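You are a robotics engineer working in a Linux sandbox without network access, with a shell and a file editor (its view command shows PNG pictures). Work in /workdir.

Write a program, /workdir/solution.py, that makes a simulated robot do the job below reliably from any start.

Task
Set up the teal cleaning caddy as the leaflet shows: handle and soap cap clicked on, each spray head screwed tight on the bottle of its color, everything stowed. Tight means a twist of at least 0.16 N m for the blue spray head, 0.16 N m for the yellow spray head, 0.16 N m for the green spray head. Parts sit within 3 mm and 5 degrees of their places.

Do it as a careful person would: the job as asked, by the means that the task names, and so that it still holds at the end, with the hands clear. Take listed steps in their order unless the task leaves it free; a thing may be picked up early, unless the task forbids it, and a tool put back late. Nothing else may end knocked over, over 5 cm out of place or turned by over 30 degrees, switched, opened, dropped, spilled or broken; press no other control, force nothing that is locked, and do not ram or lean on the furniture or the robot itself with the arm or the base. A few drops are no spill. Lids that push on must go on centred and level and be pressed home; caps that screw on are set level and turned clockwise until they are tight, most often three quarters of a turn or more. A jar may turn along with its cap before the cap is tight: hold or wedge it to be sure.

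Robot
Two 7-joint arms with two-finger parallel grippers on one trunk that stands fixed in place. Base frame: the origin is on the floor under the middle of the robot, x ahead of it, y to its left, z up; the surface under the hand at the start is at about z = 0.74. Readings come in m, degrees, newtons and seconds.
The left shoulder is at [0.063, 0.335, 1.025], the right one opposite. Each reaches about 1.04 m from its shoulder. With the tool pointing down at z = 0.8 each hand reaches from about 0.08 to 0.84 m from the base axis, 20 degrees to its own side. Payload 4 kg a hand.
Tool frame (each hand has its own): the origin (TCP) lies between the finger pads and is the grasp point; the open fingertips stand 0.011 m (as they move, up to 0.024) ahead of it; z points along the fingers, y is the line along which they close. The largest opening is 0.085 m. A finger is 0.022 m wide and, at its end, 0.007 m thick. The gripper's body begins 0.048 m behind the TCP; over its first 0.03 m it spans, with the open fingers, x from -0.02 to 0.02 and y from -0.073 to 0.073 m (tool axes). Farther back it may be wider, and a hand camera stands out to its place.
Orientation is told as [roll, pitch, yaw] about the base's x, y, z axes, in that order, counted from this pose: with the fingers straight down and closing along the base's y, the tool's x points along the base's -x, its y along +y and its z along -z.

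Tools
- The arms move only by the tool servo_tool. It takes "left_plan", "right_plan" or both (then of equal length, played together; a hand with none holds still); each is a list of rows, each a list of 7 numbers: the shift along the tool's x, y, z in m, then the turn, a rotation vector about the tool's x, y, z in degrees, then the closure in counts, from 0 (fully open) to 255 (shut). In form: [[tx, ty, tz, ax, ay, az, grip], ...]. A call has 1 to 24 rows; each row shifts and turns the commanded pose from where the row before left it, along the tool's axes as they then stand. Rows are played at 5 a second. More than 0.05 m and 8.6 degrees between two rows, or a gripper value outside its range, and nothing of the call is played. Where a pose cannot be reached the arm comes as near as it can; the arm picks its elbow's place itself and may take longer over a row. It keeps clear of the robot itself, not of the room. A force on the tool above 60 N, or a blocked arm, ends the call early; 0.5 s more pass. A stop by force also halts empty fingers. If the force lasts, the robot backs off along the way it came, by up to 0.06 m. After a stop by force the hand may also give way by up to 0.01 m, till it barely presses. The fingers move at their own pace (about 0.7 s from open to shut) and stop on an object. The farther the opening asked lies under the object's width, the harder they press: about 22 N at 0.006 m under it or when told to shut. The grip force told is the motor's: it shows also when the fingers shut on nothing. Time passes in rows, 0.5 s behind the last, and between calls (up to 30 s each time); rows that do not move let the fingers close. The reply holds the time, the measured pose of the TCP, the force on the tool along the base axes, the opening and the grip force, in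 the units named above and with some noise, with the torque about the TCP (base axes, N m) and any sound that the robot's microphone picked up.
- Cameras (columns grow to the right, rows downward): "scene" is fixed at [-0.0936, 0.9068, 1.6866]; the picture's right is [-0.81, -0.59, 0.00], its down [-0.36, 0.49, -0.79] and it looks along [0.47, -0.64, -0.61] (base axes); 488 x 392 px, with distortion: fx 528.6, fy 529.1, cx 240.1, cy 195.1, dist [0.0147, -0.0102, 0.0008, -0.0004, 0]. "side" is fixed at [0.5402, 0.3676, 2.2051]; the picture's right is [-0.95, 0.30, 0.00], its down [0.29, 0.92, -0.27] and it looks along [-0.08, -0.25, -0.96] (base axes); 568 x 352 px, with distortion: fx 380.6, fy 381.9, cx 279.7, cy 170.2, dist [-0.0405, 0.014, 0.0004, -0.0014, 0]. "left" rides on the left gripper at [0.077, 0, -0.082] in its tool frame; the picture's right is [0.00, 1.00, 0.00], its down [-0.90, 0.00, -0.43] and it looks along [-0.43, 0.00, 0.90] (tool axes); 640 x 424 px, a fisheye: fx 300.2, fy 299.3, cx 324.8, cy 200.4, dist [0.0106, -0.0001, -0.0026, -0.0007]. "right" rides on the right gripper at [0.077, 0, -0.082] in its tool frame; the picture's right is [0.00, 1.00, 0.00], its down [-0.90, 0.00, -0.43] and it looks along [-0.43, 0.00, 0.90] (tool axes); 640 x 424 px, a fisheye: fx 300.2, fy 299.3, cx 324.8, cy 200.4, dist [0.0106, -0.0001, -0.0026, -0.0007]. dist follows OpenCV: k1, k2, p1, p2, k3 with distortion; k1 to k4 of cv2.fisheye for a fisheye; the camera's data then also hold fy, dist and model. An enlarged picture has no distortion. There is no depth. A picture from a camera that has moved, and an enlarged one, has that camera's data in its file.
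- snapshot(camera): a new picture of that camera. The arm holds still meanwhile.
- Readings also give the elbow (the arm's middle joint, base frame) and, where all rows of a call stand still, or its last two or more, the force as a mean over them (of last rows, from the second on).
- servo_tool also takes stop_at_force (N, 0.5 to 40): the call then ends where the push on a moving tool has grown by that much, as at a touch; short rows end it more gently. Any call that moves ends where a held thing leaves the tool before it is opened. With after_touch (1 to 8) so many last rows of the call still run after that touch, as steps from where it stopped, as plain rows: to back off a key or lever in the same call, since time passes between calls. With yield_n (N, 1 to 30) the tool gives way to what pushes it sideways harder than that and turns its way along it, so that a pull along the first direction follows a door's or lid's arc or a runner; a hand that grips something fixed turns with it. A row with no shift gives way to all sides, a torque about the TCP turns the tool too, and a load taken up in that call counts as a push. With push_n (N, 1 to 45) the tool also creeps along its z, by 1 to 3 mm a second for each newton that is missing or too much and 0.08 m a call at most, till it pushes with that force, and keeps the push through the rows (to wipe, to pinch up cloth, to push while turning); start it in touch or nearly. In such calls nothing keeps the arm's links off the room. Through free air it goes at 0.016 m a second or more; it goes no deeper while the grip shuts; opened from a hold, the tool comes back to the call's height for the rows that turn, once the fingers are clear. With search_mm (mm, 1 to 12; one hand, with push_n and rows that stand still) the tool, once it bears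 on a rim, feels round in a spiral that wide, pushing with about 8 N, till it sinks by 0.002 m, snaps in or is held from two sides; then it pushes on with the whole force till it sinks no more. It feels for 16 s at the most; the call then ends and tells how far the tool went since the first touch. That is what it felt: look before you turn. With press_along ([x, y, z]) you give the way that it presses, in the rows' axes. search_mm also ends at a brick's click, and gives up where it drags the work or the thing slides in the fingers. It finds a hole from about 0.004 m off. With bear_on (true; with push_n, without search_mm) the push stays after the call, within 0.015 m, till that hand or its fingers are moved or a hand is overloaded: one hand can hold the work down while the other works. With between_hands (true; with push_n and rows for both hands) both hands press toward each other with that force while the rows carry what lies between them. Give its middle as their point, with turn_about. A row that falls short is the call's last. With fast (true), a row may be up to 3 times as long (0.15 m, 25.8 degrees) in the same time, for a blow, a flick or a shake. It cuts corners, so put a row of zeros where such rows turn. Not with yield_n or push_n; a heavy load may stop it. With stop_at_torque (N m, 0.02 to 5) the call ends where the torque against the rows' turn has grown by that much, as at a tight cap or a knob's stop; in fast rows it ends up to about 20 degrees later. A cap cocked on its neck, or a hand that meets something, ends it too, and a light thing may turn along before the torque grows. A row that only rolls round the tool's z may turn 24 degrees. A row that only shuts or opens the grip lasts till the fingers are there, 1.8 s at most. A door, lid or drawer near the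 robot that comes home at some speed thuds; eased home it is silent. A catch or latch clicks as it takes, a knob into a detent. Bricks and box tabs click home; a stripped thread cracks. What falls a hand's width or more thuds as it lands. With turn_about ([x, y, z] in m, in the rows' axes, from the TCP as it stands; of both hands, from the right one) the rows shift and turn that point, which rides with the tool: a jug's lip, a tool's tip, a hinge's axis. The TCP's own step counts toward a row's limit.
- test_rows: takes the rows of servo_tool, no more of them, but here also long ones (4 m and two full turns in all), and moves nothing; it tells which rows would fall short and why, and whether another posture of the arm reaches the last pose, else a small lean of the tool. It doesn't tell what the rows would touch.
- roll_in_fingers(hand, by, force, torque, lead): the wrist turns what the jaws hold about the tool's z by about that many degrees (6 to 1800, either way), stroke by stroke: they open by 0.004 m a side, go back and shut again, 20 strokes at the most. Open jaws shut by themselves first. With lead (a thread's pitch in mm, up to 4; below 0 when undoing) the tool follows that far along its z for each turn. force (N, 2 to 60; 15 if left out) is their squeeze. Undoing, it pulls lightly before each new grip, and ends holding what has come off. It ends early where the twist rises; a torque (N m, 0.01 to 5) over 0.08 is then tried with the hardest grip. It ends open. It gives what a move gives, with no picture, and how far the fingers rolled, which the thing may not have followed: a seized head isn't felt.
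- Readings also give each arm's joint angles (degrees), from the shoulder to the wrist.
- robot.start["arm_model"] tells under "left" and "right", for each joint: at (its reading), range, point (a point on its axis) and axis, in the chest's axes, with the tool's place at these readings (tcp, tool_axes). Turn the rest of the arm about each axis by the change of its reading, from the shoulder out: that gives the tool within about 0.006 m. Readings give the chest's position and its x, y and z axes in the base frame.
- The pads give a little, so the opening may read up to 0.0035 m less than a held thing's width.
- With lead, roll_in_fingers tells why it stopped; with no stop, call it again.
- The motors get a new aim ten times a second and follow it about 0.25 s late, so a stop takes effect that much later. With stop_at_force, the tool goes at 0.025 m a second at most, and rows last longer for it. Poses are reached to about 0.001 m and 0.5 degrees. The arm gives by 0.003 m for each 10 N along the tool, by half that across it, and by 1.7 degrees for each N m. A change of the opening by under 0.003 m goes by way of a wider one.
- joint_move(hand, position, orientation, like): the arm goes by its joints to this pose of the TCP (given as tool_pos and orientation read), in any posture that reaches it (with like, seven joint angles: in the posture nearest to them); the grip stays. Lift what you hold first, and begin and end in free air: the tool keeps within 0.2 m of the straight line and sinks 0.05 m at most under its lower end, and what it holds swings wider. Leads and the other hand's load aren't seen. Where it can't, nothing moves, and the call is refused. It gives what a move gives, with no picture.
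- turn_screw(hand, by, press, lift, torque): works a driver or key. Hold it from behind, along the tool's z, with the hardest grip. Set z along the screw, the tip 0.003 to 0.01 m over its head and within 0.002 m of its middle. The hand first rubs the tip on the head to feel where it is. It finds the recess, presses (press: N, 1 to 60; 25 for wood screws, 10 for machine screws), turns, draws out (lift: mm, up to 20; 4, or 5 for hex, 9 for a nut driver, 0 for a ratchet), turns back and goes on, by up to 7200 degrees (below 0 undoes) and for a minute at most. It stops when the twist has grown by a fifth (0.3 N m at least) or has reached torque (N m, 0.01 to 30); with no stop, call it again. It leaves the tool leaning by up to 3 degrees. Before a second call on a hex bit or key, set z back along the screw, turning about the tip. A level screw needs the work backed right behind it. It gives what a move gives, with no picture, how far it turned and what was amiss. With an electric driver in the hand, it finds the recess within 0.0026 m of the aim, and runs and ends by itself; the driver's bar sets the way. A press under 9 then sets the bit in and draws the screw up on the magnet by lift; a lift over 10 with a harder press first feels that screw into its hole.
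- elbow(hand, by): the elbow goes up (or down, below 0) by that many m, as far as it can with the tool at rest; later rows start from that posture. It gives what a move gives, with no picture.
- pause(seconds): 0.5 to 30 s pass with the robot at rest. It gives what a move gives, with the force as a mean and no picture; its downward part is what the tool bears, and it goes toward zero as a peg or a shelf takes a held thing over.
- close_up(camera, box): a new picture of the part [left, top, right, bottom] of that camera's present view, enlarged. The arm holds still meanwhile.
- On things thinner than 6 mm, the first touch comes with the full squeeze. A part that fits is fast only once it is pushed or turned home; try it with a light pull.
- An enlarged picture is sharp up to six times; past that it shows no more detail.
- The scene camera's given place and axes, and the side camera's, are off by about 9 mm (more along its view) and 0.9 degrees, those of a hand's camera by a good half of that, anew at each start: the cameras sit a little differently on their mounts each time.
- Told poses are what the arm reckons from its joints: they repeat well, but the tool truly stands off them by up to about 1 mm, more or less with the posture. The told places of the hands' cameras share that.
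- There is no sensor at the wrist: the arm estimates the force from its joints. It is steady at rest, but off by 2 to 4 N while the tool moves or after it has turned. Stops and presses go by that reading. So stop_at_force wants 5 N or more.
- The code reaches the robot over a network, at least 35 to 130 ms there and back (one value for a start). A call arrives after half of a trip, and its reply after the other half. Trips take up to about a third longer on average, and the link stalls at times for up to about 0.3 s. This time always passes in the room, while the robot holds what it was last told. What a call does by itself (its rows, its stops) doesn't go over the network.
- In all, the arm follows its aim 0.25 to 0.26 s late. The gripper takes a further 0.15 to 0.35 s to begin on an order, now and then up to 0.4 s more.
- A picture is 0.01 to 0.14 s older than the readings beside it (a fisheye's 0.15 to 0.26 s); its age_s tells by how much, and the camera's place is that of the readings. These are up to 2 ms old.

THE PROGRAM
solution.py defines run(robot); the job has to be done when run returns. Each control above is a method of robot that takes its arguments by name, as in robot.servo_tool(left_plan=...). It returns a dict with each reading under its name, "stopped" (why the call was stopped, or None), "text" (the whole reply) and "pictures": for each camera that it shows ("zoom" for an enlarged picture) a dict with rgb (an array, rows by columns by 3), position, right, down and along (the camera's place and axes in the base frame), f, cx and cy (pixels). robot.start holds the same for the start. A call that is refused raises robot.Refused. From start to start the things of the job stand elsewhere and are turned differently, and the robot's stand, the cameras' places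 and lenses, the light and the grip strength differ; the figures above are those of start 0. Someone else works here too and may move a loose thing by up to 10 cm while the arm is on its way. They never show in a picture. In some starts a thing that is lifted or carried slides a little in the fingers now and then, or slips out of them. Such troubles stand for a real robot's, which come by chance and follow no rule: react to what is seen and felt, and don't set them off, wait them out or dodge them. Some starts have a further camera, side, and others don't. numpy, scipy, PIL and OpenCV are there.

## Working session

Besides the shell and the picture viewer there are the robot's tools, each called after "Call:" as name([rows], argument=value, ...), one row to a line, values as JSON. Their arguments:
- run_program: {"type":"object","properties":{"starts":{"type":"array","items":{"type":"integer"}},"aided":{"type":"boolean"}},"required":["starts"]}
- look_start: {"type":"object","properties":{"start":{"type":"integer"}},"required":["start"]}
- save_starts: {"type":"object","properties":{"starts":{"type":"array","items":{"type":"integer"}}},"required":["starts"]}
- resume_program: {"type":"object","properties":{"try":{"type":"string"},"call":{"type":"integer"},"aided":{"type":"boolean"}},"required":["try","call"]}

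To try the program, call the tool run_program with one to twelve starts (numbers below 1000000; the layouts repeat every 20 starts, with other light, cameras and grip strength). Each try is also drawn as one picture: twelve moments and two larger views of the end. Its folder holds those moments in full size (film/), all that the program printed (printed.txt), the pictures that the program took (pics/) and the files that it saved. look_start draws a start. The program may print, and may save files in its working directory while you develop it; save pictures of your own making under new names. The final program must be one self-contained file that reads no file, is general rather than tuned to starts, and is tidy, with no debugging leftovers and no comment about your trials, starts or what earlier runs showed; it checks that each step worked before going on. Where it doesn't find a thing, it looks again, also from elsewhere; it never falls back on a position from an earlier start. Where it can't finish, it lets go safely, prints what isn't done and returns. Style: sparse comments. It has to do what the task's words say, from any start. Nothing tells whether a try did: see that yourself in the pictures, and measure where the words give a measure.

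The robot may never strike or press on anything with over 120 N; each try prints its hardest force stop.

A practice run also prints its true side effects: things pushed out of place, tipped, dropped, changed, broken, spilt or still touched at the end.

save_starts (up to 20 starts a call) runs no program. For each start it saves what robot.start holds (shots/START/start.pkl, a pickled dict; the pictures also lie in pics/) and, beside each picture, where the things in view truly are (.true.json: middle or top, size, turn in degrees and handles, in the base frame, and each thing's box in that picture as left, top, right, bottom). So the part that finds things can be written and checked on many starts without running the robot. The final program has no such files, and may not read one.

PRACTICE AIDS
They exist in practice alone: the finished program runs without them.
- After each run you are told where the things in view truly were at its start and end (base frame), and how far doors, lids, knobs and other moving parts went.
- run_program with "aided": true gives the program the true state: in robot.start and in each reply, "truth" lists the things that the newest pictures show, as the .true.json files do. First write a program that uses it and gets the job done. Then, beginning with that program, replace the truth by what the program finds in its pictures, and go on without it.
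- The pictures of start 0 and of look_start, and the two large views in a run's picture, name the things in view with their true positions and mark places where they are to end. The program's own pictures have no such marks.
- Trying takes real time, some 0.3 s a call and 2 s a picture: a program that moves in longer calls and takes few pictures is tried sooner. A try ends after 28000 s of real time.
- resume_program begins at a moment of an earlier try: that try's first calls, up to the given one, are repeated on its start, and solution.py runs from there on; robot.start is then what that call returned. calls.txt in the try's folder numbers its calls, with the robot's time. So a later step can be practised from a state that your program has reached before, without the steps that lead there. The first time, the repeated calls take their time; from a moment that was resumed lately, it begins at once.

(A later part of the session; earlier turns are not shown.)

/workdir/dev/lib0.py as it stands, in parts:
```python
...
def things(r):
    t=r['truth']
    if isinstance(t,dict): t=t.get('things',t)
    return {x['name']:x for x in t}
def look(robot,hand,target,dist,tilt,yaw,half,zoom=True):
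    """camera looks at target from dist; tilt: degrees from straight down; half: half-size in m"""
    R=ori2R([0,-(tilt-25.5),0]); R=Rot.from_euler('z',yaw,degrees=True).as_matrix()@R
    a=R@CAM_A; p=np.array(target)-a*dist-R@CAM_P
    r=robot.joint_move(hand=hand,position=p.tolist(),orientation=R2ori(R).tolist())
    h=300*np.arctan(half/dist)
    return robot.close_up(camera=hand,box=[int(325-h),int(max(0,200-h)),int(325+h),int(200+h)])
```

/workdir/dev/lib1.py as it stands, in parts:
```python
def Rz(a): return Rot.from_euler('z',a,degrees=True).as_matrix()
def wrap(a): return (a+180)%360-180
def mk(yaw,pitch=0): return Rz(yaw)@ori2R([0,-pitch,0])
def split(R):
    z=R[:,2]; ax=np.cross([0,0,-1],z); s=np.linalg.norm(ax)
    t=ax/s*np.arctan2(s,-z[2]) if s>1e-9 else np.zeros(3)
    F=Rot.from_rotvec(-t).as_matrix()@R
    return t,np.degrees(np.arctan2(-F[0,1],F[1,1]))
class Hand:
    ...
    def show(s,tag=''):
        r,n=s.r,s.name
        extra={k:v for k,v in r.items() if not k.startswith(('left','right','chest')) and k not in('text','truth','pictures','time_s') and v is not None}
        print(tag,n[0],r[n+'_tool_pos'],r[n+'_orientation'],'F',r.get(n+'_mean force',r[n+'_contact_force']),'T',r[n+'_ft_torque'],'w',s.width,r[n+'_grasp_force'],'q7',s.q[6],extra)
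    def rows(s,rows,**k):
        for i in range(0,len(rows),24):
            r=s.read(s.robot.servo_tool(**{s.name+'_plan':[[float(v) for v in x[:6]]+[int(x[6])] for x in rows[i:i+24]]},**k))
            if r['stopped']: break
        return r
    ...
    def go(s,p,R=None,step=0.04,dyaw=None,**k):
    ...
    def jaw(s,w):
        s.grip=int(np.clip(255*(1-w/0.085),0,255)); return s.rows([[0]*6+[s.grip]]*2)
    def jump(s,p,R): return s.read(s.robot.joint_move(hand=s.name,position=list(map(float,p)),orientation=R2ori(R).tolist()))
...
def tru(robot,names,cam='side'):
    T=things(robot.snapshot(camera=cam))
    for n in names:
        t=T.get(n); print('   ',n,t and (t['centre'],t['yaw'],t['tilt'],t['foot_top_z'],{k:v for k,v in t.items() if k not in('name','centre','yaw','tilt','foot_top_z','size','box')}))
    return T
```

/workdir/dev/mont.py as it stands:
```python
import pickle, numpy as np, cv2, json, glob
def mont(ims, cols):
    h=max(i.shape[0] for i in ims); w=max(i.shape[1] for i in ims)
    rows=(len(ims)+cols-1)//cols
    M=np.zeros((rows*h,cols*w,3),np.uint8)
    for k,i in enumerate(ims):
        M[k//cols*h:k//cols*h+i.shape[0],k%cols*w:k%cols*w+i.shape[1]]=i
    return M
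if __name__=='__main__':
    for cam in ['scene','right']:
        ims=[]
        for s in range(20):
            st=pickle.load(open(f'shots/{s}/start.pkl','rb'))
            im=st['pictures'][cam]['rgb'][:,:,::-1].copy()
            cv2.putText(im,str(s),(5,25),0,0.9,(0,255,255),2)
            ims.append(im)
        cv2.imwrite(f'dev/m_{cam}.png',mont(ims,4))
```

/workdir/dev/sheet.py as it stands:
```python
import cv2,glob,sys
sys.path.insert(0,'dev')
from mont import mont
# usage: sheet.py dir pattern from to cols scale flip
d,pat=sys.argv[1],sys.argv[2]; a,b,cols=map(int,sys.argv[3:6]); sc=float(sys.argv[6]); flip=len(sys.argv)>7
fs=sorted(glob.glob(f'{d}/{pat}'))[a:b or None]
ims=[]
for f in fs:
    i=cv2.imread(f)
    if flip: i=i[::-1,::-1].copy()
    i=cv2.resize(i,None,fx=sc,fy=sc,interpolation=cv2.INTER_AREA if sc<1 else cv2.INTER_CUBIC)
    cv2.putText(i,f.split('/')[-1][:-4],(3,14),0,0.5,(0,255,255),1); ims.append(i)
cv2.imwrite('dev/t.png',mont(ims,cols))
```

Call:
resume_program(try="006_start2", call=23, aided=true)

```text
start 2: the program ran to its end; ended at 117 s after 44 calls; force stops 0; side effects: none; picture: runs/007_start2/film.png
truly, at the start (base frame, m): cleaning caddy middle [0.511, -0.035, 0.77], turned -90.0 degrees; blue spray bottle middle [0.33, 0.271, 0.808], turned 7.0 degrees; yellow spray bottle middle [0.767, 0.262, 0.808], turned 96.0 degrees; green spray bottle middle [0.464, 0.182, 0.808], turned -6.0 degrees; dryer sheet box middle [0.552, -0.235, 0.79], turned -82.0 degrees; eraser pad middle [0.389, -0.074, 0.787], turned -171.0 degrees; soap bottle middle [0.352, 0.077, 0.791], turned -145.0 degrees; trash bag roll middle [0.648, -0.482, 0.787], turned -64.0 degrees; scrub brush middle [0.642,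 -0.159, 0.789], turned 141.0 degrees; caddy handle middle [0.648, -0.384, 0.826], turned 18.0 degrees; blue spray head middle [0.415, 0.299, 0.84], turned -90.0 degrees; yellow spray head middle [0.5, 0.299, 0.84], turned -90.0 degrees; green spray head middle [0.585, 0.3, 0.84], turned -90.0 degrees; soap cap middle [0.347, -0.164, 0.75], turned 115.0 degrees; drying stand middle [0.5, 0.286, 0.8], turned -90.0 degrees
truly, at the end (base frame, m): cleaning caddy middle [0.514, -0.034, 0.77], turned -90.0 degrees; blue spray bottle middle [0.561, 0.048, 0.812], turned 7.0 degrees; yellow spray bottle middle [0.561, -0.034, 0.812], turned 97.0 degrees; green spray bottle middle [0.561, -0.116, 0.812], turned -6.0 degrees; dryer sheet box middle [0.552, -0.235, 0.79], turned -82.0 degrees; eraser pad middle [0.389, -0.074, 0.787], turned -171.0 degrees; soap bottle middle [0.352, 0.077, 0.791], turned -145.0 degrees; trash bag roll middle [0.648, -0.482, 0.787], turned -64.0 degrees; scrub brush middle [0.642, -0.159, 0.789], turned 141.0 degrees; caddy handle middle [0.514, -0.034, 0.825], turned 90.0 degrees; blue spray head middle [0.415, 0.299, 0.84], turned -90.0 degrees; yellow spray head middle [0.5, 0.299, 0.84], turned -90.0 degrees; green spray head middle [0.585, 0.3, 0.84], turned -90.0 degrees; soap cap middle [0.347, -0.164, 0.75], turned 115.0 degrees; leaflet middle [0.785, -0.035, 0.873], turned -90.0 degrees; slotted holder middle [0.647, -0.383, 0.758], turned -72.0 degrees
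16, 0.08, 0.06] w 0.052 0.1 q7 -20.5 {}
grip l [0.7644, 0.2613, 0.8808] [0.0, 12.1, -179.8] F [-0.23, 0.23, -1.23] T [0.05, -0.03, 0.04] w 0.0268 41.0 q7 -20.5 {}
lift l [0.7643, 0.2616, 1.0704] [0.1, 12.1, 179.6] F [-0.03, -0.38, -1.48] T [-0.09, 0.06, 0.02] w 0.0268 40.4 q7 -8.4 {}
over l [0.5595, -0.0346, 0.9365] [-0.1, 12.2, -179.8] F [0.03, 0.26, -0.83] T [-0.18, 0.07, 0.02] w 0.0268 41.3 q7 -59.0 {}
    yellow spray bottle ([0.562, -0.034, 0.864], 97.0, 0, [0.796, 0.932], {})
in l [0.5591, -0.0344, 0.8845] [-0.1, 12.1, 179.7] F [2.7, 0.0, 0.8] T [-0.01, 0.38, 0.01] w 0.0268 40.6 q7 -61.0 {'stopped': "stopped in row 13 (left hand): the force on the tool changed by as much as was asked; the commanded pose now lies on the row's line, as far along as the tool got", 'stopped in row 13 (left hand)': "the force on the tool changed by as much as was asked; the commanded pose now lies on the row's line, as far along as the tool got"}
up l [0.5593, -0.0341, 1.0645] [0.3, 12.0, 179.8] F [1.37, -0.08, -0.57] T [0.14, 0.15, 0.05] w 0.0497 0.1 q7 -51.0 {}
    yellow spray bottle ([0.561, -0.034, 0.812], 97.0, 0, [0.744, 0.88], {})
    cleaning caddy ([0.514, -0.034, 0.77], -90.0, 0, [0.74, 0.8], {})
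at l [0.4632, 0.1828, 0.8798] [-0.1, -0.1, 179.9] F [0.35, 0.67, -1.34] T [0.02, 0.03, 0.05] w 0.0515 0.1 q7 -39.9 {}
grip l [0.4632, 0.1828, 0.8799] [-0.1, -0.1, 179.9] F [0.13, 0.27, -0.73] T [0.09, -0.06, 0.02] w 0.0268 40.3 q7 -39.9 {}
lift l [0.4638, 0.1826, 1.0705] [-0.1, -0.1, 179.9] F [-0.32, -0.34, -1.57] T [0.05, -0.06, -0.04] w 0.0268 40.9 q7 -31.7 {}
over l [0.5614, -0.1164, 0.9364] [-0.1, -0.1, 179.9] F [-0.41, -1.48, -1.02] T [0.24, -0.09, -0.02] w 0.0268 41.0 q7 -49.4 {}
    green spray bottle ([0.562, -0.116, 0.865], -6.0, 0, [0.796, 0.933], {})
in l [0.5613, -0.1159, 0.8842] [0.0, 0.0, -179.9] F [-0.4, 0.2, 1.5] T [-0.06, -0.09, 0.02] w 0.0268 40.6 q7 -51.9 {'stopped': "stopped in row 13 (left hand): the force on the tool changed by as much as was asked; the commanded pose now lies on the row's line, as far along as the tool got", 'stopped in row 13 (left hand)': "the force on the tool changed by as much as was asked; the commanded pose now lies on the row's line, as far along as the tool got"}
up l [0.5612, -0.1147, 1.0213] [0.3, 0.2, -179.8] F [1.9, 1.2, -0.9] T [-0.14, 0.3, -0.12] w 0.0497 0.2 q7 -42.8 {}
    green spray bottle ([0.561, -0.116, 0.812], -6.0, 0, [0.744, 0.88], {})
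    cleaning caddy ([0.514, -0.034, 0.77], -90.0, 0, [0.74, 0.8], {})
```

```bash
cd /workdir; head -17 runs/007_start2/printed.txt | cut -c1-170; tail -3 runs/007_start2/calls.txt
```

```text
resumed r [0.5123, -0.0344, 0.9059] [0.2, 0.3, -90.3] F [-8.16, -4.99, 36.69] T [-0.55, 0.19, -0.07] w 0.014 41.0 q7 63.8 {'arm_model': {'left': {'at': [-4.28, 15.31, -37
p r [0.5124, -0.0344, 0.9059] [0.3, 0.4, -90.3] F [-8.24, -4.63, 38.97] T [-0.52, 0.26, -0.08] w 0.014 40.5 q7 63.9 {}
open r [0.5131, -0.0343, 0.9057] [0.2, 0.5, -90.3] F [-0.5, 1.14, 1.05] T [-0.29, -0.12, -0.08] w 0.04 0.1 q7 63.8 {}
p r [0.5131, -0.0343, 0.9057] [0.2, 0.5, -90.3] F [-0.47, 0.93, 0.79] T [-0.26, -0.13, -0.08] w 0.04 0.0 q7 63.8 {}
up10 r [0.5112, -0.035, 0.8925] [-0.2, 0.0, -90.3] F [-0.11, 0.71, 0.29] T [-0.19, -0.07, 0.01] w 0.04 0.0 q7 63.7 {}
up120 r [0.5118, -0.0349, 1.0124] [-0.1, 0.1, -90.3] F [-0.05, 0.61, 0.85] T [-0.17, 0.01, -0.11] w 0.04 0.0 q7 61.7 {}
p r [0.5116, -0.0349, 1.012] [-0.2, 0.0, -90.3] F [0.04, 0.89, 0.44] T [-0.18, -0.03, -0.04] w 0.04 0.0 q7 61.7 {}
 r [0.3013, -0.4816, 1.1487] [-0.1, -0.1, -179.8] F [1.05, -0.2, 0.84] T [0.02, 0.2, -0.09] w 0.04 0.1 q7 25.6 {}
    cleaning caddy ([0.514, -0.034, 0.77], -90.0, 0, [0.74, 0.8], {})
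at l [0.3297, 0.2718, 0.8801] [0.1, -0.1, 180.0] F [2.73, -4.28, 1.86] T [0.37, -0.05, -0.21] w 0.0525 0.1 q7 -26.2 {}
grip l [0.3298, 0.2719, 0.8802] [0.0, -0.1, 180.0] F [1.73, -4.17, 2.71] T [0.58, -0.08, -0.21] w 0.0268 40.7 q7 -26.2 {}
lift l [0.3295, 0.2708, 1.0698] [0.0, 0.1, 179.9] F [1.49, -5.7, 2.05] T [0.67, 0.09, -0.17] w 0.0268 40.2 q7 -8.0 {}
over l [0.5601, 0.0485, 0.937] [-0.1, 0.0, 180.0] F [1.39, -4.61, 2.34] T [0.73, -0.13, -0.11] w 0.0268 41.0 q7 -45.9 {}
    blue spray bottle ([0.561, 0.048, 0.865], 7.0, 0, [0.797, 0.933], {})
in l [0.5612, 0.0482, 0.8842] [-0.2, 0.1, 180.0] F [1.7, 0.1, 1.0] T [-0.12, 0.24, 0.06] w 0.0268 40.6 q7 -47.2 {'stopped': "stopped in row 14 (left hand): the force on t
up l [0.5618, 0.0496, 1.0645] [0.1, -0.1, 179.9] F [0.76, -0.42, -1.16] T [0.12, 0.33, -0.06] w 0.0497 0.1 q7 -41.2 {}
    blue spray bottle ([0.561, 0.049, 0.812], 7.0, 0, [0.744, 0.88], {})
65 115.6 s servo_tool
66 117.1 s servo_tool
67 117.2 s snapshot
```

```bash
cd /workdir
sed -i "s/if not k.startswith(('left','right','chest')) and k not in('text','truth','pictures','time_s') and v is not None}/if not k.startswith(('left','right','chest','stopped in')) and k not in('text','truth','pictures','time_s','arm_model') and v is not None}; extra={k:str(v)[:100] for k,v in extra.items()}/" dev/lib1.py
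cat > dev/e1.py <<'EOF'
def run(robot):
    L,Rr=Hand(robot,'left'),Hand(robot,'right')
    h=L; h.grip=105
    h.go([0.45,0.2,1.05],mk(120)); h.show()
    T=tru(robot,['cleaning caddy'])
    P=lambda n: np.array(T[n]['centre'])
    n='blue'
    hy=T[n+' spray head']['yaw']; a=P(n+' spray head')+Rz(hy)@[0.013,0,0]; R=mk(hy+180)
    h.go([a[0],a[1],1.0],R); h.go([a[0],a[1],0.912],R); h.show('at'); h.jaw(0); h.show('grip')
    h.go([a[0],a[1],1.09],R); h.show('lift')
    b=P(n+' spray bottle'); R=mk(-65)
    h.go([b[0],b[1],1.06],R); h.show('over')
    tru(robot,[n+' spray head'])
    h.go([b[0],b[1],0.95],R); h.show('low')
    h.go([b[0],b[1],0.9],R,step=0.005,stop_at_force=6); h.show('touch')
    tru(robot,[n+' spray head',n+' spray bottle'])
    for i in range(7):
        h.rows([[0,0,0,0,0,7.5,255]]*6+[[0]*6+[255]]*3,push_n=8,stop_at_torque=0.5); h.show('turn')
        tru(robot,[n+' spray head',n+' spray bottle'])
        if h.r['stopped']: break
EOF
cat dev/lib0.py dev/lib1.py dev/e1.py > solution.py
```

```text
(no output)
```

Call:
resume_program(try="007_start2", call=67, aided=true)

```text
start 2: the program ran to its end; ended at 156 s after 26 calls; force stops 0; side effects: kit blue head is still touched; picture: runs/008_start2/film.png
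truly, at the start (base frame, m): cleaning caddy middle [0.511, -0.035, 0.77], turned -90.0 degrees; blue spray bottle middle [0.33, 0.271, 0.808], turned 7.0 degrees; yellow spray bottle middle [0.767, 0.262, 0.808], turned 96.0 degrees; green spray bottle middle [0.464, 0.182, 0.808], turned -6.0 degrees; dryer sheet box middle [0.552, -0.235, 0.79], turned -82.0 degrees; eraser pad middle [0.389, -0.074, 0.787], turned -171.0 degrees; soap bottle middle [0.352, 0.077, 0.791], turned -145.0 degrees; trash bag roll middle [0.648, -0.482, 0.787], turned -64.0 degrees; scrub brush middle [0.642, -0.159, 0.789], turned 141.0 degrees; caddy handle middle [0.648, -0.384, 0.826], turned 18.0 degrees; blue spray head middle [0.415, 0.299, 0.84], turned -90.0 degrees; yellow spray head middle [0.5, 0.299, 0.84], turned -90.0 degrees; green spray head middle [0.585, 0.3, 0.84], turned -90.0 degrees; soap cap middle [0.347, -0.164, 0.75], turned 115.0 degrees; drying stand middle [0.5, 0.286, 0.8], turned -90.0 degrees
truly, at the end (base frame, m): cleaning caddy middle [0.514, -0.034, 0.77], turned -90.0 degrees; blue spray bottle middle [0.561, 0.047, 0.812], turned -22.0 degrees; yellow spray bottle middle [0.561, -0.034, 0.812], turned 97.0 degrees; green spray bottle middle [0.561, -0.116, 0.812], turned -6.0 degrees; dryer sheet box middle [0.552, -0.235, 0.79], turned -82.0 degrees; eraser pad middle [0.389, -0.074, 0.787], turned -171.0 degrees; soap bottle middle [0.352, 0.077, 0.791], turned -145.0 degrees; trash bag roll middle [0.648, -0.482, 0.787], turned -64.0 degrees; scrub brush middle [0.642, -0.159, 0.789], turned 141.0 degrees; caddy handle middle [0.514, -0.034, 0.825], turned 90.0 degrees; blue spray head middle [0.573, 0.042, 0.849], turned 160.0 degrees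; yellow spray head middle [0.5, 0.299, 0.84], turned -90.0 degrees; green spray head middle [0.585, 0.3, 0.84], turned -90.0 degrees; soap cap middle [0.347, -0.164, 0.75], turned 115.0 degrees; leaflet middle [0.785, -0.035, 0.873], turned -90.0 degrees; drying stand middle [0.5, 0.286, 0.8], turned -90.0 degrees
0.92] T [-0.5, 0.14, 0.05] w 0.0195 40.6 q7 -147.3 {}
    blue spray head ([0.566, 0.037, 0.989], 115.0, 0, [0.909, 1.07], {})
low l [0.5611, 0.0483, 0.9499] [-0.1, 0.0, -64.8] F [-0.86, 3.04, -0.75] T [-0.38, -0.04, 0.15] w 0.0195 40.5 q7 -149.1 {}
touch l [0.5612, 0.0476, 0.9238] [-0.1, 0.0, -64.8] F [1.2, -1.1, 1.6] T [0.15, 0.06, 0.04] w 0.0195 41.0 q7 -149.3 {'stopped': 'stopped in row 7 (left hand): the force on the tool changed by as much as was asked; the commanded p'}
    blue spray head ([0.566, 0.037, 0.851], 115.0, 0, [0.771, 0.932], {})
    blue spray bottle ([0.561, 0.049, 0.812], 7.0, 0, [0.744, 0.88], {})
turn l [0.5615, 0.0478, 0.9234] [0.1, -0.2, -109.9] F [-0.29, -1.56, 7.96] T [0.14, -0.05, -0.11] w 0.0195 40.6 q7 -108.7 {}
    blue spray head ([0.557, 0.036, 0.851], 70.0, 0, [0.77, 0.932], {})
    blue spray bottle ([0.562, 0.048, 0.812], -5.0, 0, [0.744, 0.88], {})
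turn l [0.5616, 0.0476, 0.9228] [0.0, -0.1, -154.9] F [1.69, -1.66, 7.45] T [0.06, 0.26, -0.2] w 0.0195 40.4 q7 -68.2 {}
    blue spray head ([0.55, 0.042, 0.851], 25.0, 0, [0.77, 0.931], {})
    blue spray bottle ([0.562, 0.048, 0.812], -7.0, 0, [0.744, 0.88], {})
turn l [0.5614, 0.0478, 0.9226] [0.1, 0.3, 160.1] F [1.65, -1.89, 7.79] T [0.1, 0.16, -0.18] w 0.0195 40.5 q7 -27.8 {}
    blue spray head ([0.55, 0.052, 0.85], -20.0, 0, [0.769, 0.931], {})
    blue spray bottle ([0.563, 0.047, 0.812], -11.0, 0, [0.744, 0.88], {})
turn l [0.5619, 0.0475, 0.9222] [0.1, 0.2, 115.1] F [1.87, -0.84, 8.15] T [0.03, 0.21, -0.01] w 0.0195 41.4 q7 13.3 {}
    blue spray head ([0.557, 0.059, 0.85], -65.0, 0, [0.769, 0.931], {})
    blue spray bottle ([0.562, 0.047, 0.812], -15.0, 0, [0.744, 0.88], {})
turn l [0.5611, 0.0474, 0.9218] [-0.3, 0.2, 70.3] F [0.32, -1.82, 8.28] T [0.36, 0.0, -0.05] w 0.0195 40.8 q7 54.0 {}
    blue spray head ([0.566, 0.059, 0.85], -110.0, 0, [0.769, 0.93], {})
    blue spray bottle ([0.561, 0.046, 0.812], -19.0, 0, [0.744, 0.88], {})
turn l [0.5613, 0.047, 0.9214] [-0.3, -0.1, 25.2] F [0.21, -0.09, 7.09] T [0.01, 0.11, 0.09] w 0.0195 40.5 q7 95.7 {}
    blue spray head ([0.573, 0.052, 0.849], -155.0, 0, [0.768, 0.93], {})
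    blue spray bottle ([0.561, 0.046, 0.812], -21.0, 0, [0.744, 0.88], {})
turn l [0.5613, 0.047, 0.9211] [-0.3, -0.2, -19.9] F [-0.18, 0.08, 6.89] T [-0.14, 0.2, 0.02] w 0.0195 40.7 q7 138.1 {}
    blue spray head ([0.573, 0.042, 0.849], 160.0, 0, [0.768, 0.93], {})
    blue spray bottle ([0.561, 0.047, 0.812], -22.0, 0, [0.744, 0.88], {})
```

```bash
cd /workdir; cat > dev/last.sh <<'EOF'
d=$(ls -d runs/* | tail -1); echo $d; cut -c1-${1:-260} $d/printed.txt
EOF
sh dev/last.sh | head -22
```

```text
runs/008_start2
 l [0.4493, 0.1994, 1.0503] [-0.2, 0.2, 119.9] F [0.18, 1.29, 0.13] T [-0.11, 0.21, 0.05] w 0.0497 0.1 q7 26.0 {}
    cleaning caddy ([0.514, -0.034, 0.77], -90.0, 0, [0.74, 0.8], {})
at l [0.4147, 0.2863, 0.9125] [0.0, -0.1, 90.4] F [1.17, 3.66, -0.79] T [-0.51, 0.25, 0.01] w 0.0497 0.1 q7 57.0 {}
grip l [0.4146, 0.2863, 0.9126] [0.0, -0.1, 90.4] F [1.26, 3.04, 0.49] T [-0.39, 0.24, 0.03] w 0.0195 41.0 q7 57.0 {}
lift l [0.4156, 0.2863, 1.0897] [0.0, 0.0, 89.8] F [0.05, 2.23, 0.38] T [-0.24, 0.35, 0.06] w 0.0195 40.8 q7 70.6 {}
over l [0.5612, 0.0482, 1.0617] [-0.1, 0.0, -65.3] F [0.52, 4.34, -0.92] T [-0.5, 0.14, 0.05] w 0.0195 40.6 q7 -147.3 {}
    blue spray head ([0.566, 0.037, 0.989], 115.0, 0, [0.909, 1.07], {})
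low l [0.5611, 0.0483, 0.9499] [-0.1, 0.0, -64.8] F [-0.86, 3.04, -0.75] T [-0.38, -0.04, 0.15] w 0.0195 40.5 q7 -149.1 {}
touch l [0.5612, 0.0476, 0.9238] [-0.1, 0.0, -64.8] F [1.2, -1.1, 1.6] T [0.15, 0.06, 0.04] w 0.0195 41.0 q7 -149.3 {'stopped': 'stopped in row 7 (left hand): the force on the tool changed by as much as was asked; the commanded p'}
    blue spray head ([0.566, 0.037, 0.851], 115.0, 0, [0.771, 0.932], {})
    blue spray bottle ([0.561, 0.049, 0.812], 7.0, 0, [0.744, 0.88], {})
turn l [0.5615, 0.0478, 0.9234] [0.1, -0.2, -109.9] F [-0.29, -1.56, 7.96] T [0.14, -0.05, -0.11] w 0.0195 40.6 q7 -108.7 {}
    blue spray head ([0.557, 0.036, 0.851], 70.0, 0, [0.77, 0.932], {})
    blue spray bottle ([0.562, 0.048, 0.812], -5.0, 0, [0.744, 0.88], {})
turn l [0.5616, 0.0476, 0.9228] [0.0, -0.1, -154.9] F [1.69, -1.66, 7.45] T [0.06, 0.26, -0.2] w 0.0195 40.4 q7 -68.2 {}
    blue spray head ([0.55, 0.042, 0.851], 25.0, 0, [0.77, 0.931], {})
    blue spray bottle ([0.562, 0.048, 0.812], -7.0, 0, [0.744, 0.88], {})
turn l [0.5614, 0.0478, 0.9226] [0.1, 0.3, 160.1] F [1.65, -1.89, 7.79] T [0.1, 0.16, -0.18] w 0.0195 40.5 q7 -27.8 {}
    blue spray head ([0.55, 0.052, 0.85], -20.0, 0, [0.769, 0.931], {})
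    blue spray bottle ([0.563, 0.047, 0.812], -11.0, 0, [0.744, 0.88], {})
turn l [0.5619, 0.0475, 0.9222] [0.1, 0.2, 115.1] F [1.87, -0.84, 8.15] T [0.03, 0.21, -0.01] w 0.0195 41.4 q7 13.3 {}
```

```bash
cd /workdir; tail -1 runs/008_start2/calls.txt; cat >> dev/lib1.py <<'EOF'
def rel(robot,n):
    T=things(robot.snapshot(camera='side')); a,b=T[n+' spray head'],T[n+' spray bottle']; c=T['cleaning caddy']
    print('    head',a['yaw'],a['tilt'],a['foot_top_z'][1],'bottle',b['yaw'],b['tilt'],'rel',wrap(a['yaw']-b['yaw']),'caddy',c['centre'][:2],c['yaw']); return T
EOF
cat > dev/e1.py <<'EOF'
def run(robot):
    L,Rr=Hand(robot,'left'),Hand(robot,'right')
    h=L; n='blue'
    p=h.p.copy(); y=split(h.R)[1]
    h.jaw(0.04); h.rows([[0,0,-0.045,0,0,0,h.grip]]+[[0]*6+[h.grip]]*3); h.show('up')
    h.go(p+[0,0,0.05],mk(y),dyaw=0); h.go(p+[0,0,0.05],mk(y+180),dyaw=180); h.go(p,mk(y+180)); h.jaw(0); h.show('regrip')
    rel(robot,n)
    for i in range(8):
        h.rows([[0,0,0,0,0,4,255]]*5+[[0]*6+[255]]*4,push_n=20); h.show('turn')
        rel(robot,n)
EOF
cat dev/lib0.py dev/lib1.py dev/e1.py > solution.py
```

```text
93 156.1 s snapshot
```

Call:
resume_program(try="008_start2", call=93, aided=true)

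```text
start 2: the program ran to its end; ended at 190 s after 24 calls; force stops 0; side effects: kit blue head is still touched; picture: runs/009_start2/film.png
truly, at the start (base frame, m): cleaning caddy middle [0.511, -0.035, 0.77], turned -90.0 degrees; blue spray bottle middle [0.33, 0.271, 0.808], turned 7.0 degrees; yellow spray bottle middle [0.767, 0.262, 0.808], turned 96.0 degrees; green spray bottle middle [0.464, 0.182, 0.808], turned -6.0 degrees; dryer sheet box middle [0.552, -0.235, 0.79], turned -82.0 degrees; eraser pad middle [0.389, -0.074, 0.787], turned -171.0 degrees; soap bottle middle [0.352, 0.077, 0.791], turned -145.0 degrees; trash bag roll middle [0.648, -0.482, 0.787], turned -64.0 degrees; scrub brush middle [0.642, -0.159, 0.789], turned 141.0 degrees; caddy handle middle [0.648, -0.384, 0.826], turned 18.0 degrees; blue spray head middle [0.415, 0.299, 0.84], turned -90.0 degrees; yellow spray head middle [0.5, 0.299, 0.84], turned -90.0 degrees; green spray head middle [0.585, 0.3, 0.84], turned -90.0 degrees; soap cap middle [0.347, -0.164, 0.75], turned 115.0 degrees; drying stand middle [0.5, 0.286, 0.8], turned -90.0 degrees
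truly, at the end (base frame, m): cleaning caddy middle [0.514, -0.035, 0.77], turned -90.0 degrees; blue spray bottle middle [0.563, 0.045, 0.812], turned -28.0 degrees; yellow spray bottle middle [0.561, -0.035, 0.812], turned 97.0 degrees; green spray bottle middle [0.562, -0.116, 0.812], turned -6.0 degrees; dryer sheet box middle [0.552, -0.235, 0.79], turned -82.0 degrees; eraser pad middle [0.389, -0.074, 0.787], turned -171.0 degrees; soap bottle middle [0.352, 0.077, 0.791], turned -145.0 degrees; trash bag roll middle [0.648, -0.482, 0.787], turned -64.0 degrees; scrub brush middle [0.642, -0.159, 0.789], turned 141.0 degrees; caddy handle middle [0.514, -0.035, 0.825], turned 90.0 degrees; blue spray head middle [0.55, 0.045, 0.847], turned 1.0 degrees; yellow spray head middle [0.5, 0.299, 0.84], turned -90.0 degrees; green spray head middle [0.585, 0.3, 0.84], turned -90.0 degrees; soap cap middle [0.347, -0.164, 0.75], turned 115.0 degrees; leaflet middle [0.785, -0.035, 0.873], turned -90.0 degrees; drying stand middle [0.5, 0.286, 0.8], turned -90.0 degrees
up l [0.5609, 0.0484, 0.9595] [0.0, 0.1, -19.9] F [-1.06, 1.85, -1.32] T [-0.1, -0.22, 0.01] w 0.0403 0.2 q7 140.3 {}
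regrip l [0.561, 0.0468, 0.9208] [-0.1, 0.2, 160.1] F [2.74, -2.23, 1.16] T [0.23, 0.3, -0.02] w 0.0195 40.7 q7 -25.7 {}
    head 160.0 0 0.93 bottle -22.0 0 rel -178.0 caddy [0.514, -0.034] -90.0
turn l [0.5623, 0.0454, 0.9206] [-0.3, 0.2, 140.5] F [0.73, 0.81, 20.1] T [0.24, 0.69, -0.14] w 0.0195 41.0 q7 -8.1 {}
    head 141.0 0 0.929 bottle -24.0 0 rel 165.0 caddy [0.514, -0.034] -90.0
turn l [0.5624, 0.0454, 0.9205] [-0.2, 0.4, 120.4] F [-0.26, -0.21, 20.15] T [-0.06, 0.22, -0.06] w 0.0195 40.9 q7 10.1 {}
    head 120.0 0 0.929 bottle -25.0 0 rel 145.0 caddy [0.514, -0.034] -90.0
turn l [0.5622, 0.045, 0.9203] [-0.4, 0.3, 100.2] F [0.33, -0.61, 20.12] T [0.09, 0.57, -0.05] w 0.0195 41.4 q7 28.3 {}
    head 100.0 0 0.929 bottle -25.0 0 rel 125.0 caddy [0.514, -0.034] -90.0
turn l [0.5623, 0.0449, 0.9201] [-0.4, 0.2, 80.2] F [-1.12, -0.12, 20.18] T [0.12, 0.22, -0.01] w 0.0195 40.6 q7 46.6 {}
    head 80.0 0 0.929 bottle -26.0 0 rel 106.0 caddy [0.514, -0.034] -90.0
turn l [0.5621, 0.0447, 0.9196] [-0.4, 0.1, 60.2] F [-2.9, 0.62, 20.22] T [0.04, 0.18, 0.0] w 0.0195 40.4 q7 64.9 {}
    head 60.0 0 0.929 bottle -26.0 0 rel 86.0 caddy [0.514, -0.034] -90.0
turn l [0.5619, 0.045, 0.9194] [-0.5, 0.0, 40.2] F [-0.22, 1.08, 19.83] T [0.14, 0.56, 0.02] w 0.0195 40.6 q7 83.3 {}
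    head 40.0 0 0.929 bottle -27.0 0 rel 67.0 caddy [0.514, -0.034] -90.0
turn l [0.5621, 0.0448, 0.9192] [-0.3, 0.0, 20.3] F [-2.67, 1.95, 19.9] T [-0.12, 0.2, -0.01] w 0.0195 40.5 q7 101.8 {}
    head 20.0 0 0.928 bottle -28.0 0 rel 48.0 caddy [0.514, -0.035] -90.0
turn l [0.5621, 0.0452, 0.9192] [-0.3, 0.0, 0.6] F [-4.3, 2.24, 20.22] T [-0.05, 0.06, 0.11] w 0.0195 40.9 q7 120.2 {}
    head 1.0 0 0.928 bottle -28.0 0 rel 29.0 caddy [0.514, -0.035] -90.0
```

```bash
cd /workdir; tail -1 runs/009_start2/calls.txt; cat > dev/e1.py <<'EOF'
def run(robot):
    L,Rr=Hand(robot,'left'),Hand(robot,'right')
    h=L; n='blue'
    p=h.p.copy(); y=split(h.R)[1]
    h.jaw(0.04); h.rows([[0,0,-0.045,0,0,0,h.grip]]+[[0]*6+[h.grip]]*3); h.show('up')
    h.go(p+[0,0,0.05],mk(y),dyaw=0); h.go(p+[0,0,0.05],mk(y+180),dyaw=180); h.go(p,mk(y+180)); h.jaw(0); h.show('regrip')
    rel(robot,n)
    for i in range(9):
        h.rows([[0,0,0,0,0,4,255]]*5+[[0]*6+[255]]*4,push_n=20); h.show('turn')
        rel(robot,n)
EOF
cat dev/lib0.py dev/lib1.py dev/e1.py > solution.py
```

```text
117 189.7 s snapshot
```

Call:
resume_program(try="009_start2", call=117, aided=true)

```text
start 2: the program ran to its end; ended at 226 s after 26 calls; force stops 0; side effects: kit blue head is still touched; picture: runs/010_start2/film.png
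truly, at the start (base frame, m): cleaning caddy middle [0.511, -0.035, 0.77], turned -90.0 degrees; blue spray bottle middle [0.33, 0.271, 0.808], turned 7.0 degrees; yellow spray bottle middle [0.767, 0.262, 0.808], turned 96.0 degrees; green spray bottle middle [0.464, 0.182, 0.808], turned -6.0 degrees; dryer sheet box middle [0.552, -0.235, 0.79], turned -82.0 degrees; eraser pad middle [0.389, -0.074, 0.787], turned -171.0 degrees; soap bottle middle [0.352, 0.077, 0.791], turned -145.0 degrees; trash bag roll middle [0.648, -0.482, 0.787], turned -64.0 degrees; scrub brush middle [0.642, -0.159, 0.789], turned 141.0 degrees; caddy handle middle [0.648, -0.384, 0.826], turned 18.0 degrees; blue spray head middle [0.415, 0.299, 0.84], turned -90.0 degrees; yellow spray head middle [0.5, 0.299, 0.84], turned -90.0 degrees; green spray head middle [0.585, 0.3, 0.84], turned -90.0 degrees; soap cap middle [0.347, -0.164, 0.75], turned 115.0 degrees; drying stand middle [0.5, 0.286, 0.8], turned -90.0 degrees
truly, at the end (base frame, m): cleaning caddy middle [0.515, -0.035, 0.77], turned -90.0 degrees; blue spray bottle middle [0.564, 0.044, 0.812], turned -33.0 degrees; yellow spray bottle middle [0.562, -0.036, 0.812], turned 97.0 degrees; green spray bottle middle [0.562, -0.117, 0.812], turned -6.0 degrees; dryer sheet box middle [0.552, -0.235, 0.79], turned -82.0 degrees; eraser pad middle [0.389, -0.074, 0.787], turned -171.0 degrees; soap bottle middle [0.352, 0.077, 0.791], turned -145.0 degrees; trash bag roll middle [0.648, -0.482, 0.787], turned -64.0 degrees; scrub brush middle [0.642, -0.159, 0.789], turned 141.0 degrees; caddy handle middle [0.515, -0.035, 0.825], turned 89.0 degrees; blue spray head middle [0.577, 0.045, 0.846], turned -179.0 degrees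; yellow spray head middle [0.5, 0.299, 0.84], turned -90.0 degrees; green spray head middle [0.585, 0.3, 0.84], turned -90.0 degrees; soap cap middle [0.347, -0.164, 0.75], turned 115.0 degrees; leaflet middle [0.785, -0.035, 0.873], turned -90.0 degrees; drying stand middle [0.5, 0.286, 0.8], turned -90.0 degrees
up l [0.5612, 0.0467, 0.9516] [-0.2, -0.1, 0.5] F [-0.17, 1.88, -1.42] T [-0.24, -0.2, 0.02] w 0.0403 0.2 q7 121.8 {}
regrip l [0.5621, 0.0453, 0.9181] [0.2, 0.0, -179.2] F [1.49, -1.31, 0.06] T [-0.03, 0.07, -0.12] w 0.0195 40.7 q7 -42.3 {}
    head 1.0 0 0.928 bottle -28.0 0 rel 29.0 caddy [0.514, -0.035] -90.0
turn l [0.563, 0.0445, 0.9178] [0.0, -0.2, 160.7] F [-0.55, 0.65, 19.78] T [0.39, 0.69, -0.12] w 0.0195 40.8 q7 -24.3 {}
    head -20.0 0 0.928 bottle -30.0 1 rel 10.0 caddy [0.514, -0.035] -90.0
turn l [0.5629, 0.0447, 0.9176] [-0.1, 0.0, 140.9] F [-1.52, 1.86, 20.0] T [0.29, 0.53, -0.13] w 0.0195 40.6 q7 -6.6 {}
    head -39.0 0 0.928 bottle -30.0 0 rel -9.0 caddy [0.514, -0.035] -90.0
turn l [0.5631, 0.0446, 0.9174] [-0.3, 0.0, 121.0] F [-0.32, 2.47, 19.38] T [0.1, 0.67, -0.07] w 0.0195 40.6 q7 11.2 {}
    head -59.0 0 0.928 bottle -30.0 0 rel -29.0 caddy [0.514, -0.035] -90.0
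turn l [0.5641, 0.0444, 0.9173] [-0.1, -0.1, 100.8] F [-1.47, 2.41, 20.05] T [0.14, 0.35, -0.22] w 0.0195 40.6 q7 29.6 {}
    head -79.0 1 0.928 bottle -31.0 1 rel -48.0 caddy [0.515, -0.035] -90.0
turn l [0.5638, 0.0443, 0.9172] [-0.3, -0.1, 80.6] F [-0.98, 2.19, 19.96] T [0.24, 0.37, -0.12] w 0.0195 40.9 q7 47.7 {}
    head -99.0 1 0.928 bottle -31.0 1 rel -68.0 caddy [0.515, -0.035] -90.0
turn l [0.5639, 0.0444, 0.917] [-0.3, 0.0, 60.6] F [-0.24, 1.98, 19.26] T [0.18, 0.52, -0.05] w 0.0195 40.4 q7 66.0 {}
    head -119.0 0 0.928 bottle -32.0 0 rel -87.0 caddy [0.515, -0.035] -90.0
turn l [0.5638, 0.0443, 0.9168] [-0.3, -0.1, 40.6] F [-1.24, 2.57, 21.15] T [0.04, 0.49, 0.04] w 0.0195 40.6 q7 84.3 {}
    head -139.0 1 0.927 bottle -32.0 0 rel -107.0 caddy [0.515, -0.035] -90.0
turn l [0.5636, 0.0441, 0.9165] [-0.3, -0.1, 20.6] F [-2.7, 2.48, 19.84] T [0.1, 0.13, -0.01] w 0.0195 41.1 q7 102.6 {}
    head -159.0 1 0.927 bottle -33.0 1 rel -126.0 caddy [0.515, -0.035] -90.0
turn l [0.5636, 0.0441, 0.9163] [-0.2, -0.2, 0.8] F [-0.38, 3.57, 19.75] T [0.04, 0.45, 0.16] w 0.0195 40.2 q7 121.0 {}
    head -179.0 1 0.927 bottle -33.0 1 rel -146.0 caddy [0.515, -0.035] -90.0
```

```bash
cd /workdir; tail -1 runs/010_start2/calls.txt; sed -i 's/range(9)/range(8)/' dev/e1.py; cat dev/lib0.py dev/lib1.py dev/e1.py > solution.py
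```

```text
143 226.3 s snapshot
```

Call:
resume_program(try="010_start2", call=143, aided=true)

```text
start 2: the program ran to its end; ended at 260 s after 24 calls; force stops 0; side effects: kit blue head is still touched; picture: runs/011_start2/film.png
truly, at the start (base frame, m): cleaning caddy middle [0.511, -0.035, 0.77], turned -90.0 degrees; blue spray bottle middle [0.33, 0.271, 0.808], turned 7.0 degrees; yellow spray bottle middle [0.767, 0.262, 0.808], turned 96.0 degrees; green spray bottle middle [0.464, 0.182, 0.808], turned -6.0 degrees; dryer sheet box middle [0.552, -0.235, 0.79], turned -82.0 degrees; eraser pad middle [0.389, -0.074, 0.787], turned -171.0 degrees; soap bottle middle [0.352, 0.077, 0.791], turned -145.0 degrees; trash bag roll middle [0.648, -0.482, 0.787], turned -64.0 degrees; scrub brush middle [0.642, -0.159, 0.789], turned 141.0 degrees; caddy handle middle [0.648, -0.384, 0.826], turned 18.0 degrees; blue spray head middle [0.415, 0.299, 0.84], turned -90.0 degrees; yellow spray head middle [0.5, 0.299, 0.84], turned -90.0 degrees; green spray head middle [0.585, 0.3, 0.84], turned -90.0 degrees; soap cap middle [0.347, -0.164, 0.75], turned 115.0 degrees; drying stand middle [0.5, 0.286, 0.8], turned -90.0 degrees
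truly, at the end (base frame, m): cleaning caddy middle [0.515, -0.036, 0.77], turned -91.0 degrees; blue spray bottle middle [0.564, 0.044, 0.812], turned -99.0 degrees; yellow spray bottle middle [0.563, -0.037, 0.812], turned 96.0 degrees; green spray bottle middle [0.562, -0.118, 0.812], turned -6.0 degrees; dryer sheet box middle [0.552, -0.235, 0.79], turned -82.0 degrees; eraser pad middle [0.389, -0.074, 0.787], turned -171.0 degrees; soap bottle middle [0.352, 0.077, 0.791], turned -145.0 degrees; trash bag roll middle [0.648, -0.482, 0.787], turned -64.0 degrees; scrub brush middle [0.642, -0.159, 0.789], turned 141.0 degrees; caddy handle middle [0.514, -0.036, 0.824], turned 89.0 degrees; blue spray head middle [0.552, 0.039, 0.845], turned 21.0 degrees; yellow spray head middle [0.5, 0.299, 0.84], turned -90.0 degrees; green spray head middle [0.585, 0.3, 0.84], turned -90.0 degrees; soap cap middle [0.347, -0.164, 0.75], turned 115.0 degrees; leaflet middle [0.785, -0.035, 0.873], turned -90.0 degrees; drying stand middle [0.5, 0.286, 0.8], turned -90.0 degrees
up l [0.5623, 0.0448, 0.947] [-0.1, -0.1, 0.8] F [0.41, 1.01, -0.43] T [-0.14, 0.13, 0.06] w 0.0403 0.1 q7 122.5 {}
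regrip l [0.5631, 0.0441, 0.9165] [0.2, -0.2, -179.3] F [1.88, -2.72, 0.98] T [0.23, 0.1, -0.16] w 0.0195 41.0 q7 -40.3 {}
    head -179.0 0 0.927 bottle -33.0 0 rel -146.0 caddy [0.515, -0.035] -90.0
turn l [0.5635, 0.0438, 0.916] [0.0, -0.3, 161.1] F [-0.48, 0.79, 19.54] T [0.44, 0.7, -0.15] w 0.0195 40.6 q7 -22.8 {}
    head 161.0 0 0.927 bottle -34.0 0 rel -165.0 caddy [0.515, -0.035] -90.0
turn l [0.5634, 0.0443, 0.9158] [0.1, -0.2, 140.8] F [-0.18, 0.92, 20.22] T [0.52, 0.47, -0.08] w 0.0195 41.3 q7 -4.7 {}
    head 141.0 0 0.926 bottle -34.0 0 rel 175.0 caddy [0.515, -0.036] -90.0
turn l [0.5636, 0.0446, 0.9155] [0.0, 0.0, 121.0] F [-1.95, 2.17, 18.79] T [0.4, 0.19, -0.17] w 0.0195 40.5 q7 13.1 {}
    head 121.0 0 0.926 bottle -34.0 0 rel 155.0 caddy [0.515, -0.036] -90.0
turn l [0.564, 0.0446, 0.9153] [-0.1, 0.1, 101.0] F [-1.32, 2.28, 20.96] T [0.46, 0.31, -0.13] w 0.0195 41.4 q7 30.9 {}
    head 101.0 0 0.926 bottle -34.0 0 rel 135.0 caddy [0.515, -0.036] -90.0
turn l [0.5648, 0.0448, 0.9153] [-0.1, -0.1, 81.1] F [-0.46, 3.72, 19.68] T [0.15, 0.15, -0.05] w 0.0195 40.8 q7 49.0 {}
    head 81.0 0 0.926 bottle -40.0 0 rel 121.0 caddy [0.515, -0.036] -90.0
turn l [0.5647, 0.0439, 0.9151] [-0.1, -0.1, 61.1] F [-0.43, 1.59, 20.66] T [0.21, 0.13, -0.07] w 0.0195 40.9 q7 67.0 {}
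    head 61.0 0 0.926 bottle -60.0 0 rel 121.0 caddy [0.515, -0.036] -91.0
turn l [0.5653, 0.0441, 0.9151] [-0.3, -0.4, 41.0] F [-0.76, 3.3, 19.65] T [0.3, 0.08, -0.02] w 0.0195 39.9 q7 85.2 {'heard': 'pop'}
    head 41.0 1 0.926 bottle -80.0 1 rel 121.0 caddy [0.515, -0.036] -91.0
turn l [0.5647, 0.0434, 0.915] [-0.4, -0.3, 21.0] F [0.01, 4.51, 20.21] T [-0.1, 0.16, 0.05] w 0.0195 40.5 q7 103.4 {}
    head 21.0 1 0.926 bottle -99.0 1 rel 120.0 caddy [0.515, -0.036] -91.0
```

```bash
cd /workdir; tail -1 runs/011_start2/calls.txt; cat > dev/e1.py <<'EOF'
def run(robot):
    L,Rr=Hand(robot,'left'),Hand(robot,'right')
    h=L; n='blue'
    p=h.p.copy(); y=split(h.R)[1]
    h.rows([[0,0,-0.01,0,0,0,h.grip]]*4+[[0]*6+[h.grip]]*3); h.show('up')
    tru(robot,['blue spray head','blue spray bottle','caddy handle'])
    h.go(p); h.jaw(0.04); h.go(p+[0,0,0.1]); h.go([0.4,0.4,1.1],mk(90))
    h=Rr
    T=tru(robot,['caddy handle','cleaning caddy']); c=np.array(T['cleaning caddy']['centre'])
    look(robot,'right',c+[0.04,0.04,0.11],0.33,60,0,0.11)
    R=mk(-91)
    h.jump([c[0],c[1],1.05],R); h.jaw(0.025); h.go([c[0],c[1],0.912],R); h.jaw(0); h.show('grip')
    for i in range(3):
        h.rows([[0,0,-0.005,0,0,0,h.grip]]+[[0]*6+[h.grip]]*4); h.show('up')
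        tru(robot,['caddy handle','cleaning caddy'])
EOF
cat dev/lib0.py dev/lib1.py dev/e1.py > solution.py
```

```text
167 260.1 s snapshot
```

Call:
resume_program(try="011_start2", call=167, aided=true)

```text
start 2: the program ran to its end; ended at 286 s after 19 calls; force stops 0; side effects: kit handle is still touched; picture: runs/012_start2/film.png
truly, at the start (base frame, m): cleaning caddy middle [0.511, -0.035, 0.77], turned -90.0 degrees; blue spray bottle middle [0.33, 0.271, 0.808], turned 7.0 degrees; yellow spray bottle middle [0.767, 0.262, 0.808], turned 96.0 degrees; green spray bottle middle [0.464, 0.182, 0.808], turned -6.0 degrees; dryer sheet box middle [0.552, -0.235, 0.79], turned -82.0 degrees; eraser pad middle [0.389, -0.074, 0.787], turned -171.0 degrees; soap bottle middle [0.352, 0.077, 0.791], turned -145.0 degrees; trash bag roll middle [0.648, -0.482, 0.787], turned -64.0 degrees; scrub brush middle [0.642, -0.159, 0.789], turned 141.0 degrees; caddy handle middle [0.648, -0.384, 0.826], turned 18.0 degrees; blue spray head middle [0.415, 0.299, 0.84], turned -90.0 degrees; yellow spray head middle [0.5, 0.299, 0.84], turned -90.0 degrees; green spray head middle [0.585, 0.3, 0.84], turned -90.0 degrees; soap cap middle [0.347, -0.164, 0.75], turned 115.0 degrees; drying stand middle [0.5, 0.286, 0.8], turned -90.0 degrees
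truly, at the end (base frame, m): cleaning caddy middle [0.514, -0.036, 0.785], turned -91.0 degrees; blue spray bottle middle [0.563, 0.044, 0.827], turned -100.0 degrees; yellow spray bottle middle [0.562, -0.037, 0.827], turned 96.0 degrees; green spray bottle middle [0.561, -0.119, 0.827], turned -6.0 degrees; dryer sheet box middle [0.552, -0.235, 0.79], turned -82.0 degrees; eraser pad middle [0.389, -0.074, 0.787], turned -171.0 degrees; soap bottle middle [0.352, 0.077, 0.791], turned -145.0 degrees; trash bag roll middle [0.648, -0.482, 0.787], turned -64.0 degrees; scrub brush middle [0.642, -0.159, 0.789], turned 141.0 degrees; caddy handle middle [0.514, -0.036, 0.839], turned 89.0 degrees; blue spray head middle [0.551, 0.039, 0.86], turned 21.0 degrees; yellow spray head middle [0.5, 0.299, 0.84], turned -90.0 degrees; green spray head middle [0.585, 0.3, 0.84], turned -90.0 degrees; soap cap middle [0.347, -0.164, 0.75], turned 115.0 degrees; leaflet middle [0.785, -0.035, 0.873], turned -90.0 degrees; drying stand middle [0.5, 0.286, 0.8], turned -90.0 degrees
up l [0.563, 0.0444, 0.9399] [-0.2, 0.2, 21.0] F [-0.82, -0.01, -0.67] T [-0.09, -0.2, -0.05] w 0.0195 40.3 q7 104.8 {}
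    blue spray head ([0.55, 0.04, 0.87], 21.0, 0, [0.789, 0.951], {})
    blue spray bottle ([0.562, 0.045, 0.836], -99.0, 0, [0.768, 0.905], {})
    caddy handle ([0.514, -0.036, 0.824], 89.0, 1, [0.744, 0.905], {})
    caddy handle ([0.514, -0.036, 0.824], 89.0, 1, [0.744, 0.905], {})
    cleaning caddy ([0.515, -0.036, 0.77], -91.0, 0, [0.74, 0.8], {})
grip r [0.5144, -0.0369, 0.9128] [-0.3, -0.1, -90.9] F [1.65, -1.32, 1.15] T [0.05, 0.12, 0.07] w 0.014 41.2 q7 55.4 {'heard': 'snap'}
up r [0.5141, -0.0367, 0.9158] [-0.2, -0.2, -90.9] F [0.49, -0.93, -4.07] T [-0.04, 0.07, -0.13] w 0.014 41.2 q7 55.3 {}
    caddy handle ([0.515, -0.036, 0.828], 89.0, 0, [0.747, 0.909], {})
    cleaning caddy ([0.515, -0.036, 0.773], -91.0, 0, [0.743, 0.804], {})
up r [0.5141, -0.0363, 0.9222] [-0.2, -0.2, -90.9] F [0.67, -1.15, -4.17] T [0.15, 0.24, -0.18] w 0.014 40.8 q7 55.2 {}
    caddy handle ([0.515, -0.036, 0.834], 89.0, 0, [0.754, 0.915], {})
    cleaning caddy ([0.515, -0.036, 0.78], -91.0, 0, [0.749, 0.81], {})
up r [0.5144, -0.0368, 0.9272] [-0.2, -0.2, -90.9] F [0.93, -1.33, -3.6] T [0.11, 0.12, -0.03] w 0.014 40.8 q7 55.2 {}
    caddy handle ([0.514, -0.036, 0.839], 89.0, 0, [0.759, 0.92], {})
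    cleaning caddy ([0.514, -0.036, 0.785], -91.0, 0, [0.754, 0.815], {})
```

```bash
cd /workdir; python3 dev/sheet.py runs/012_start2/pics '*zoom.png' 0 0 1 1.4 f
```

```text
(no output)
```

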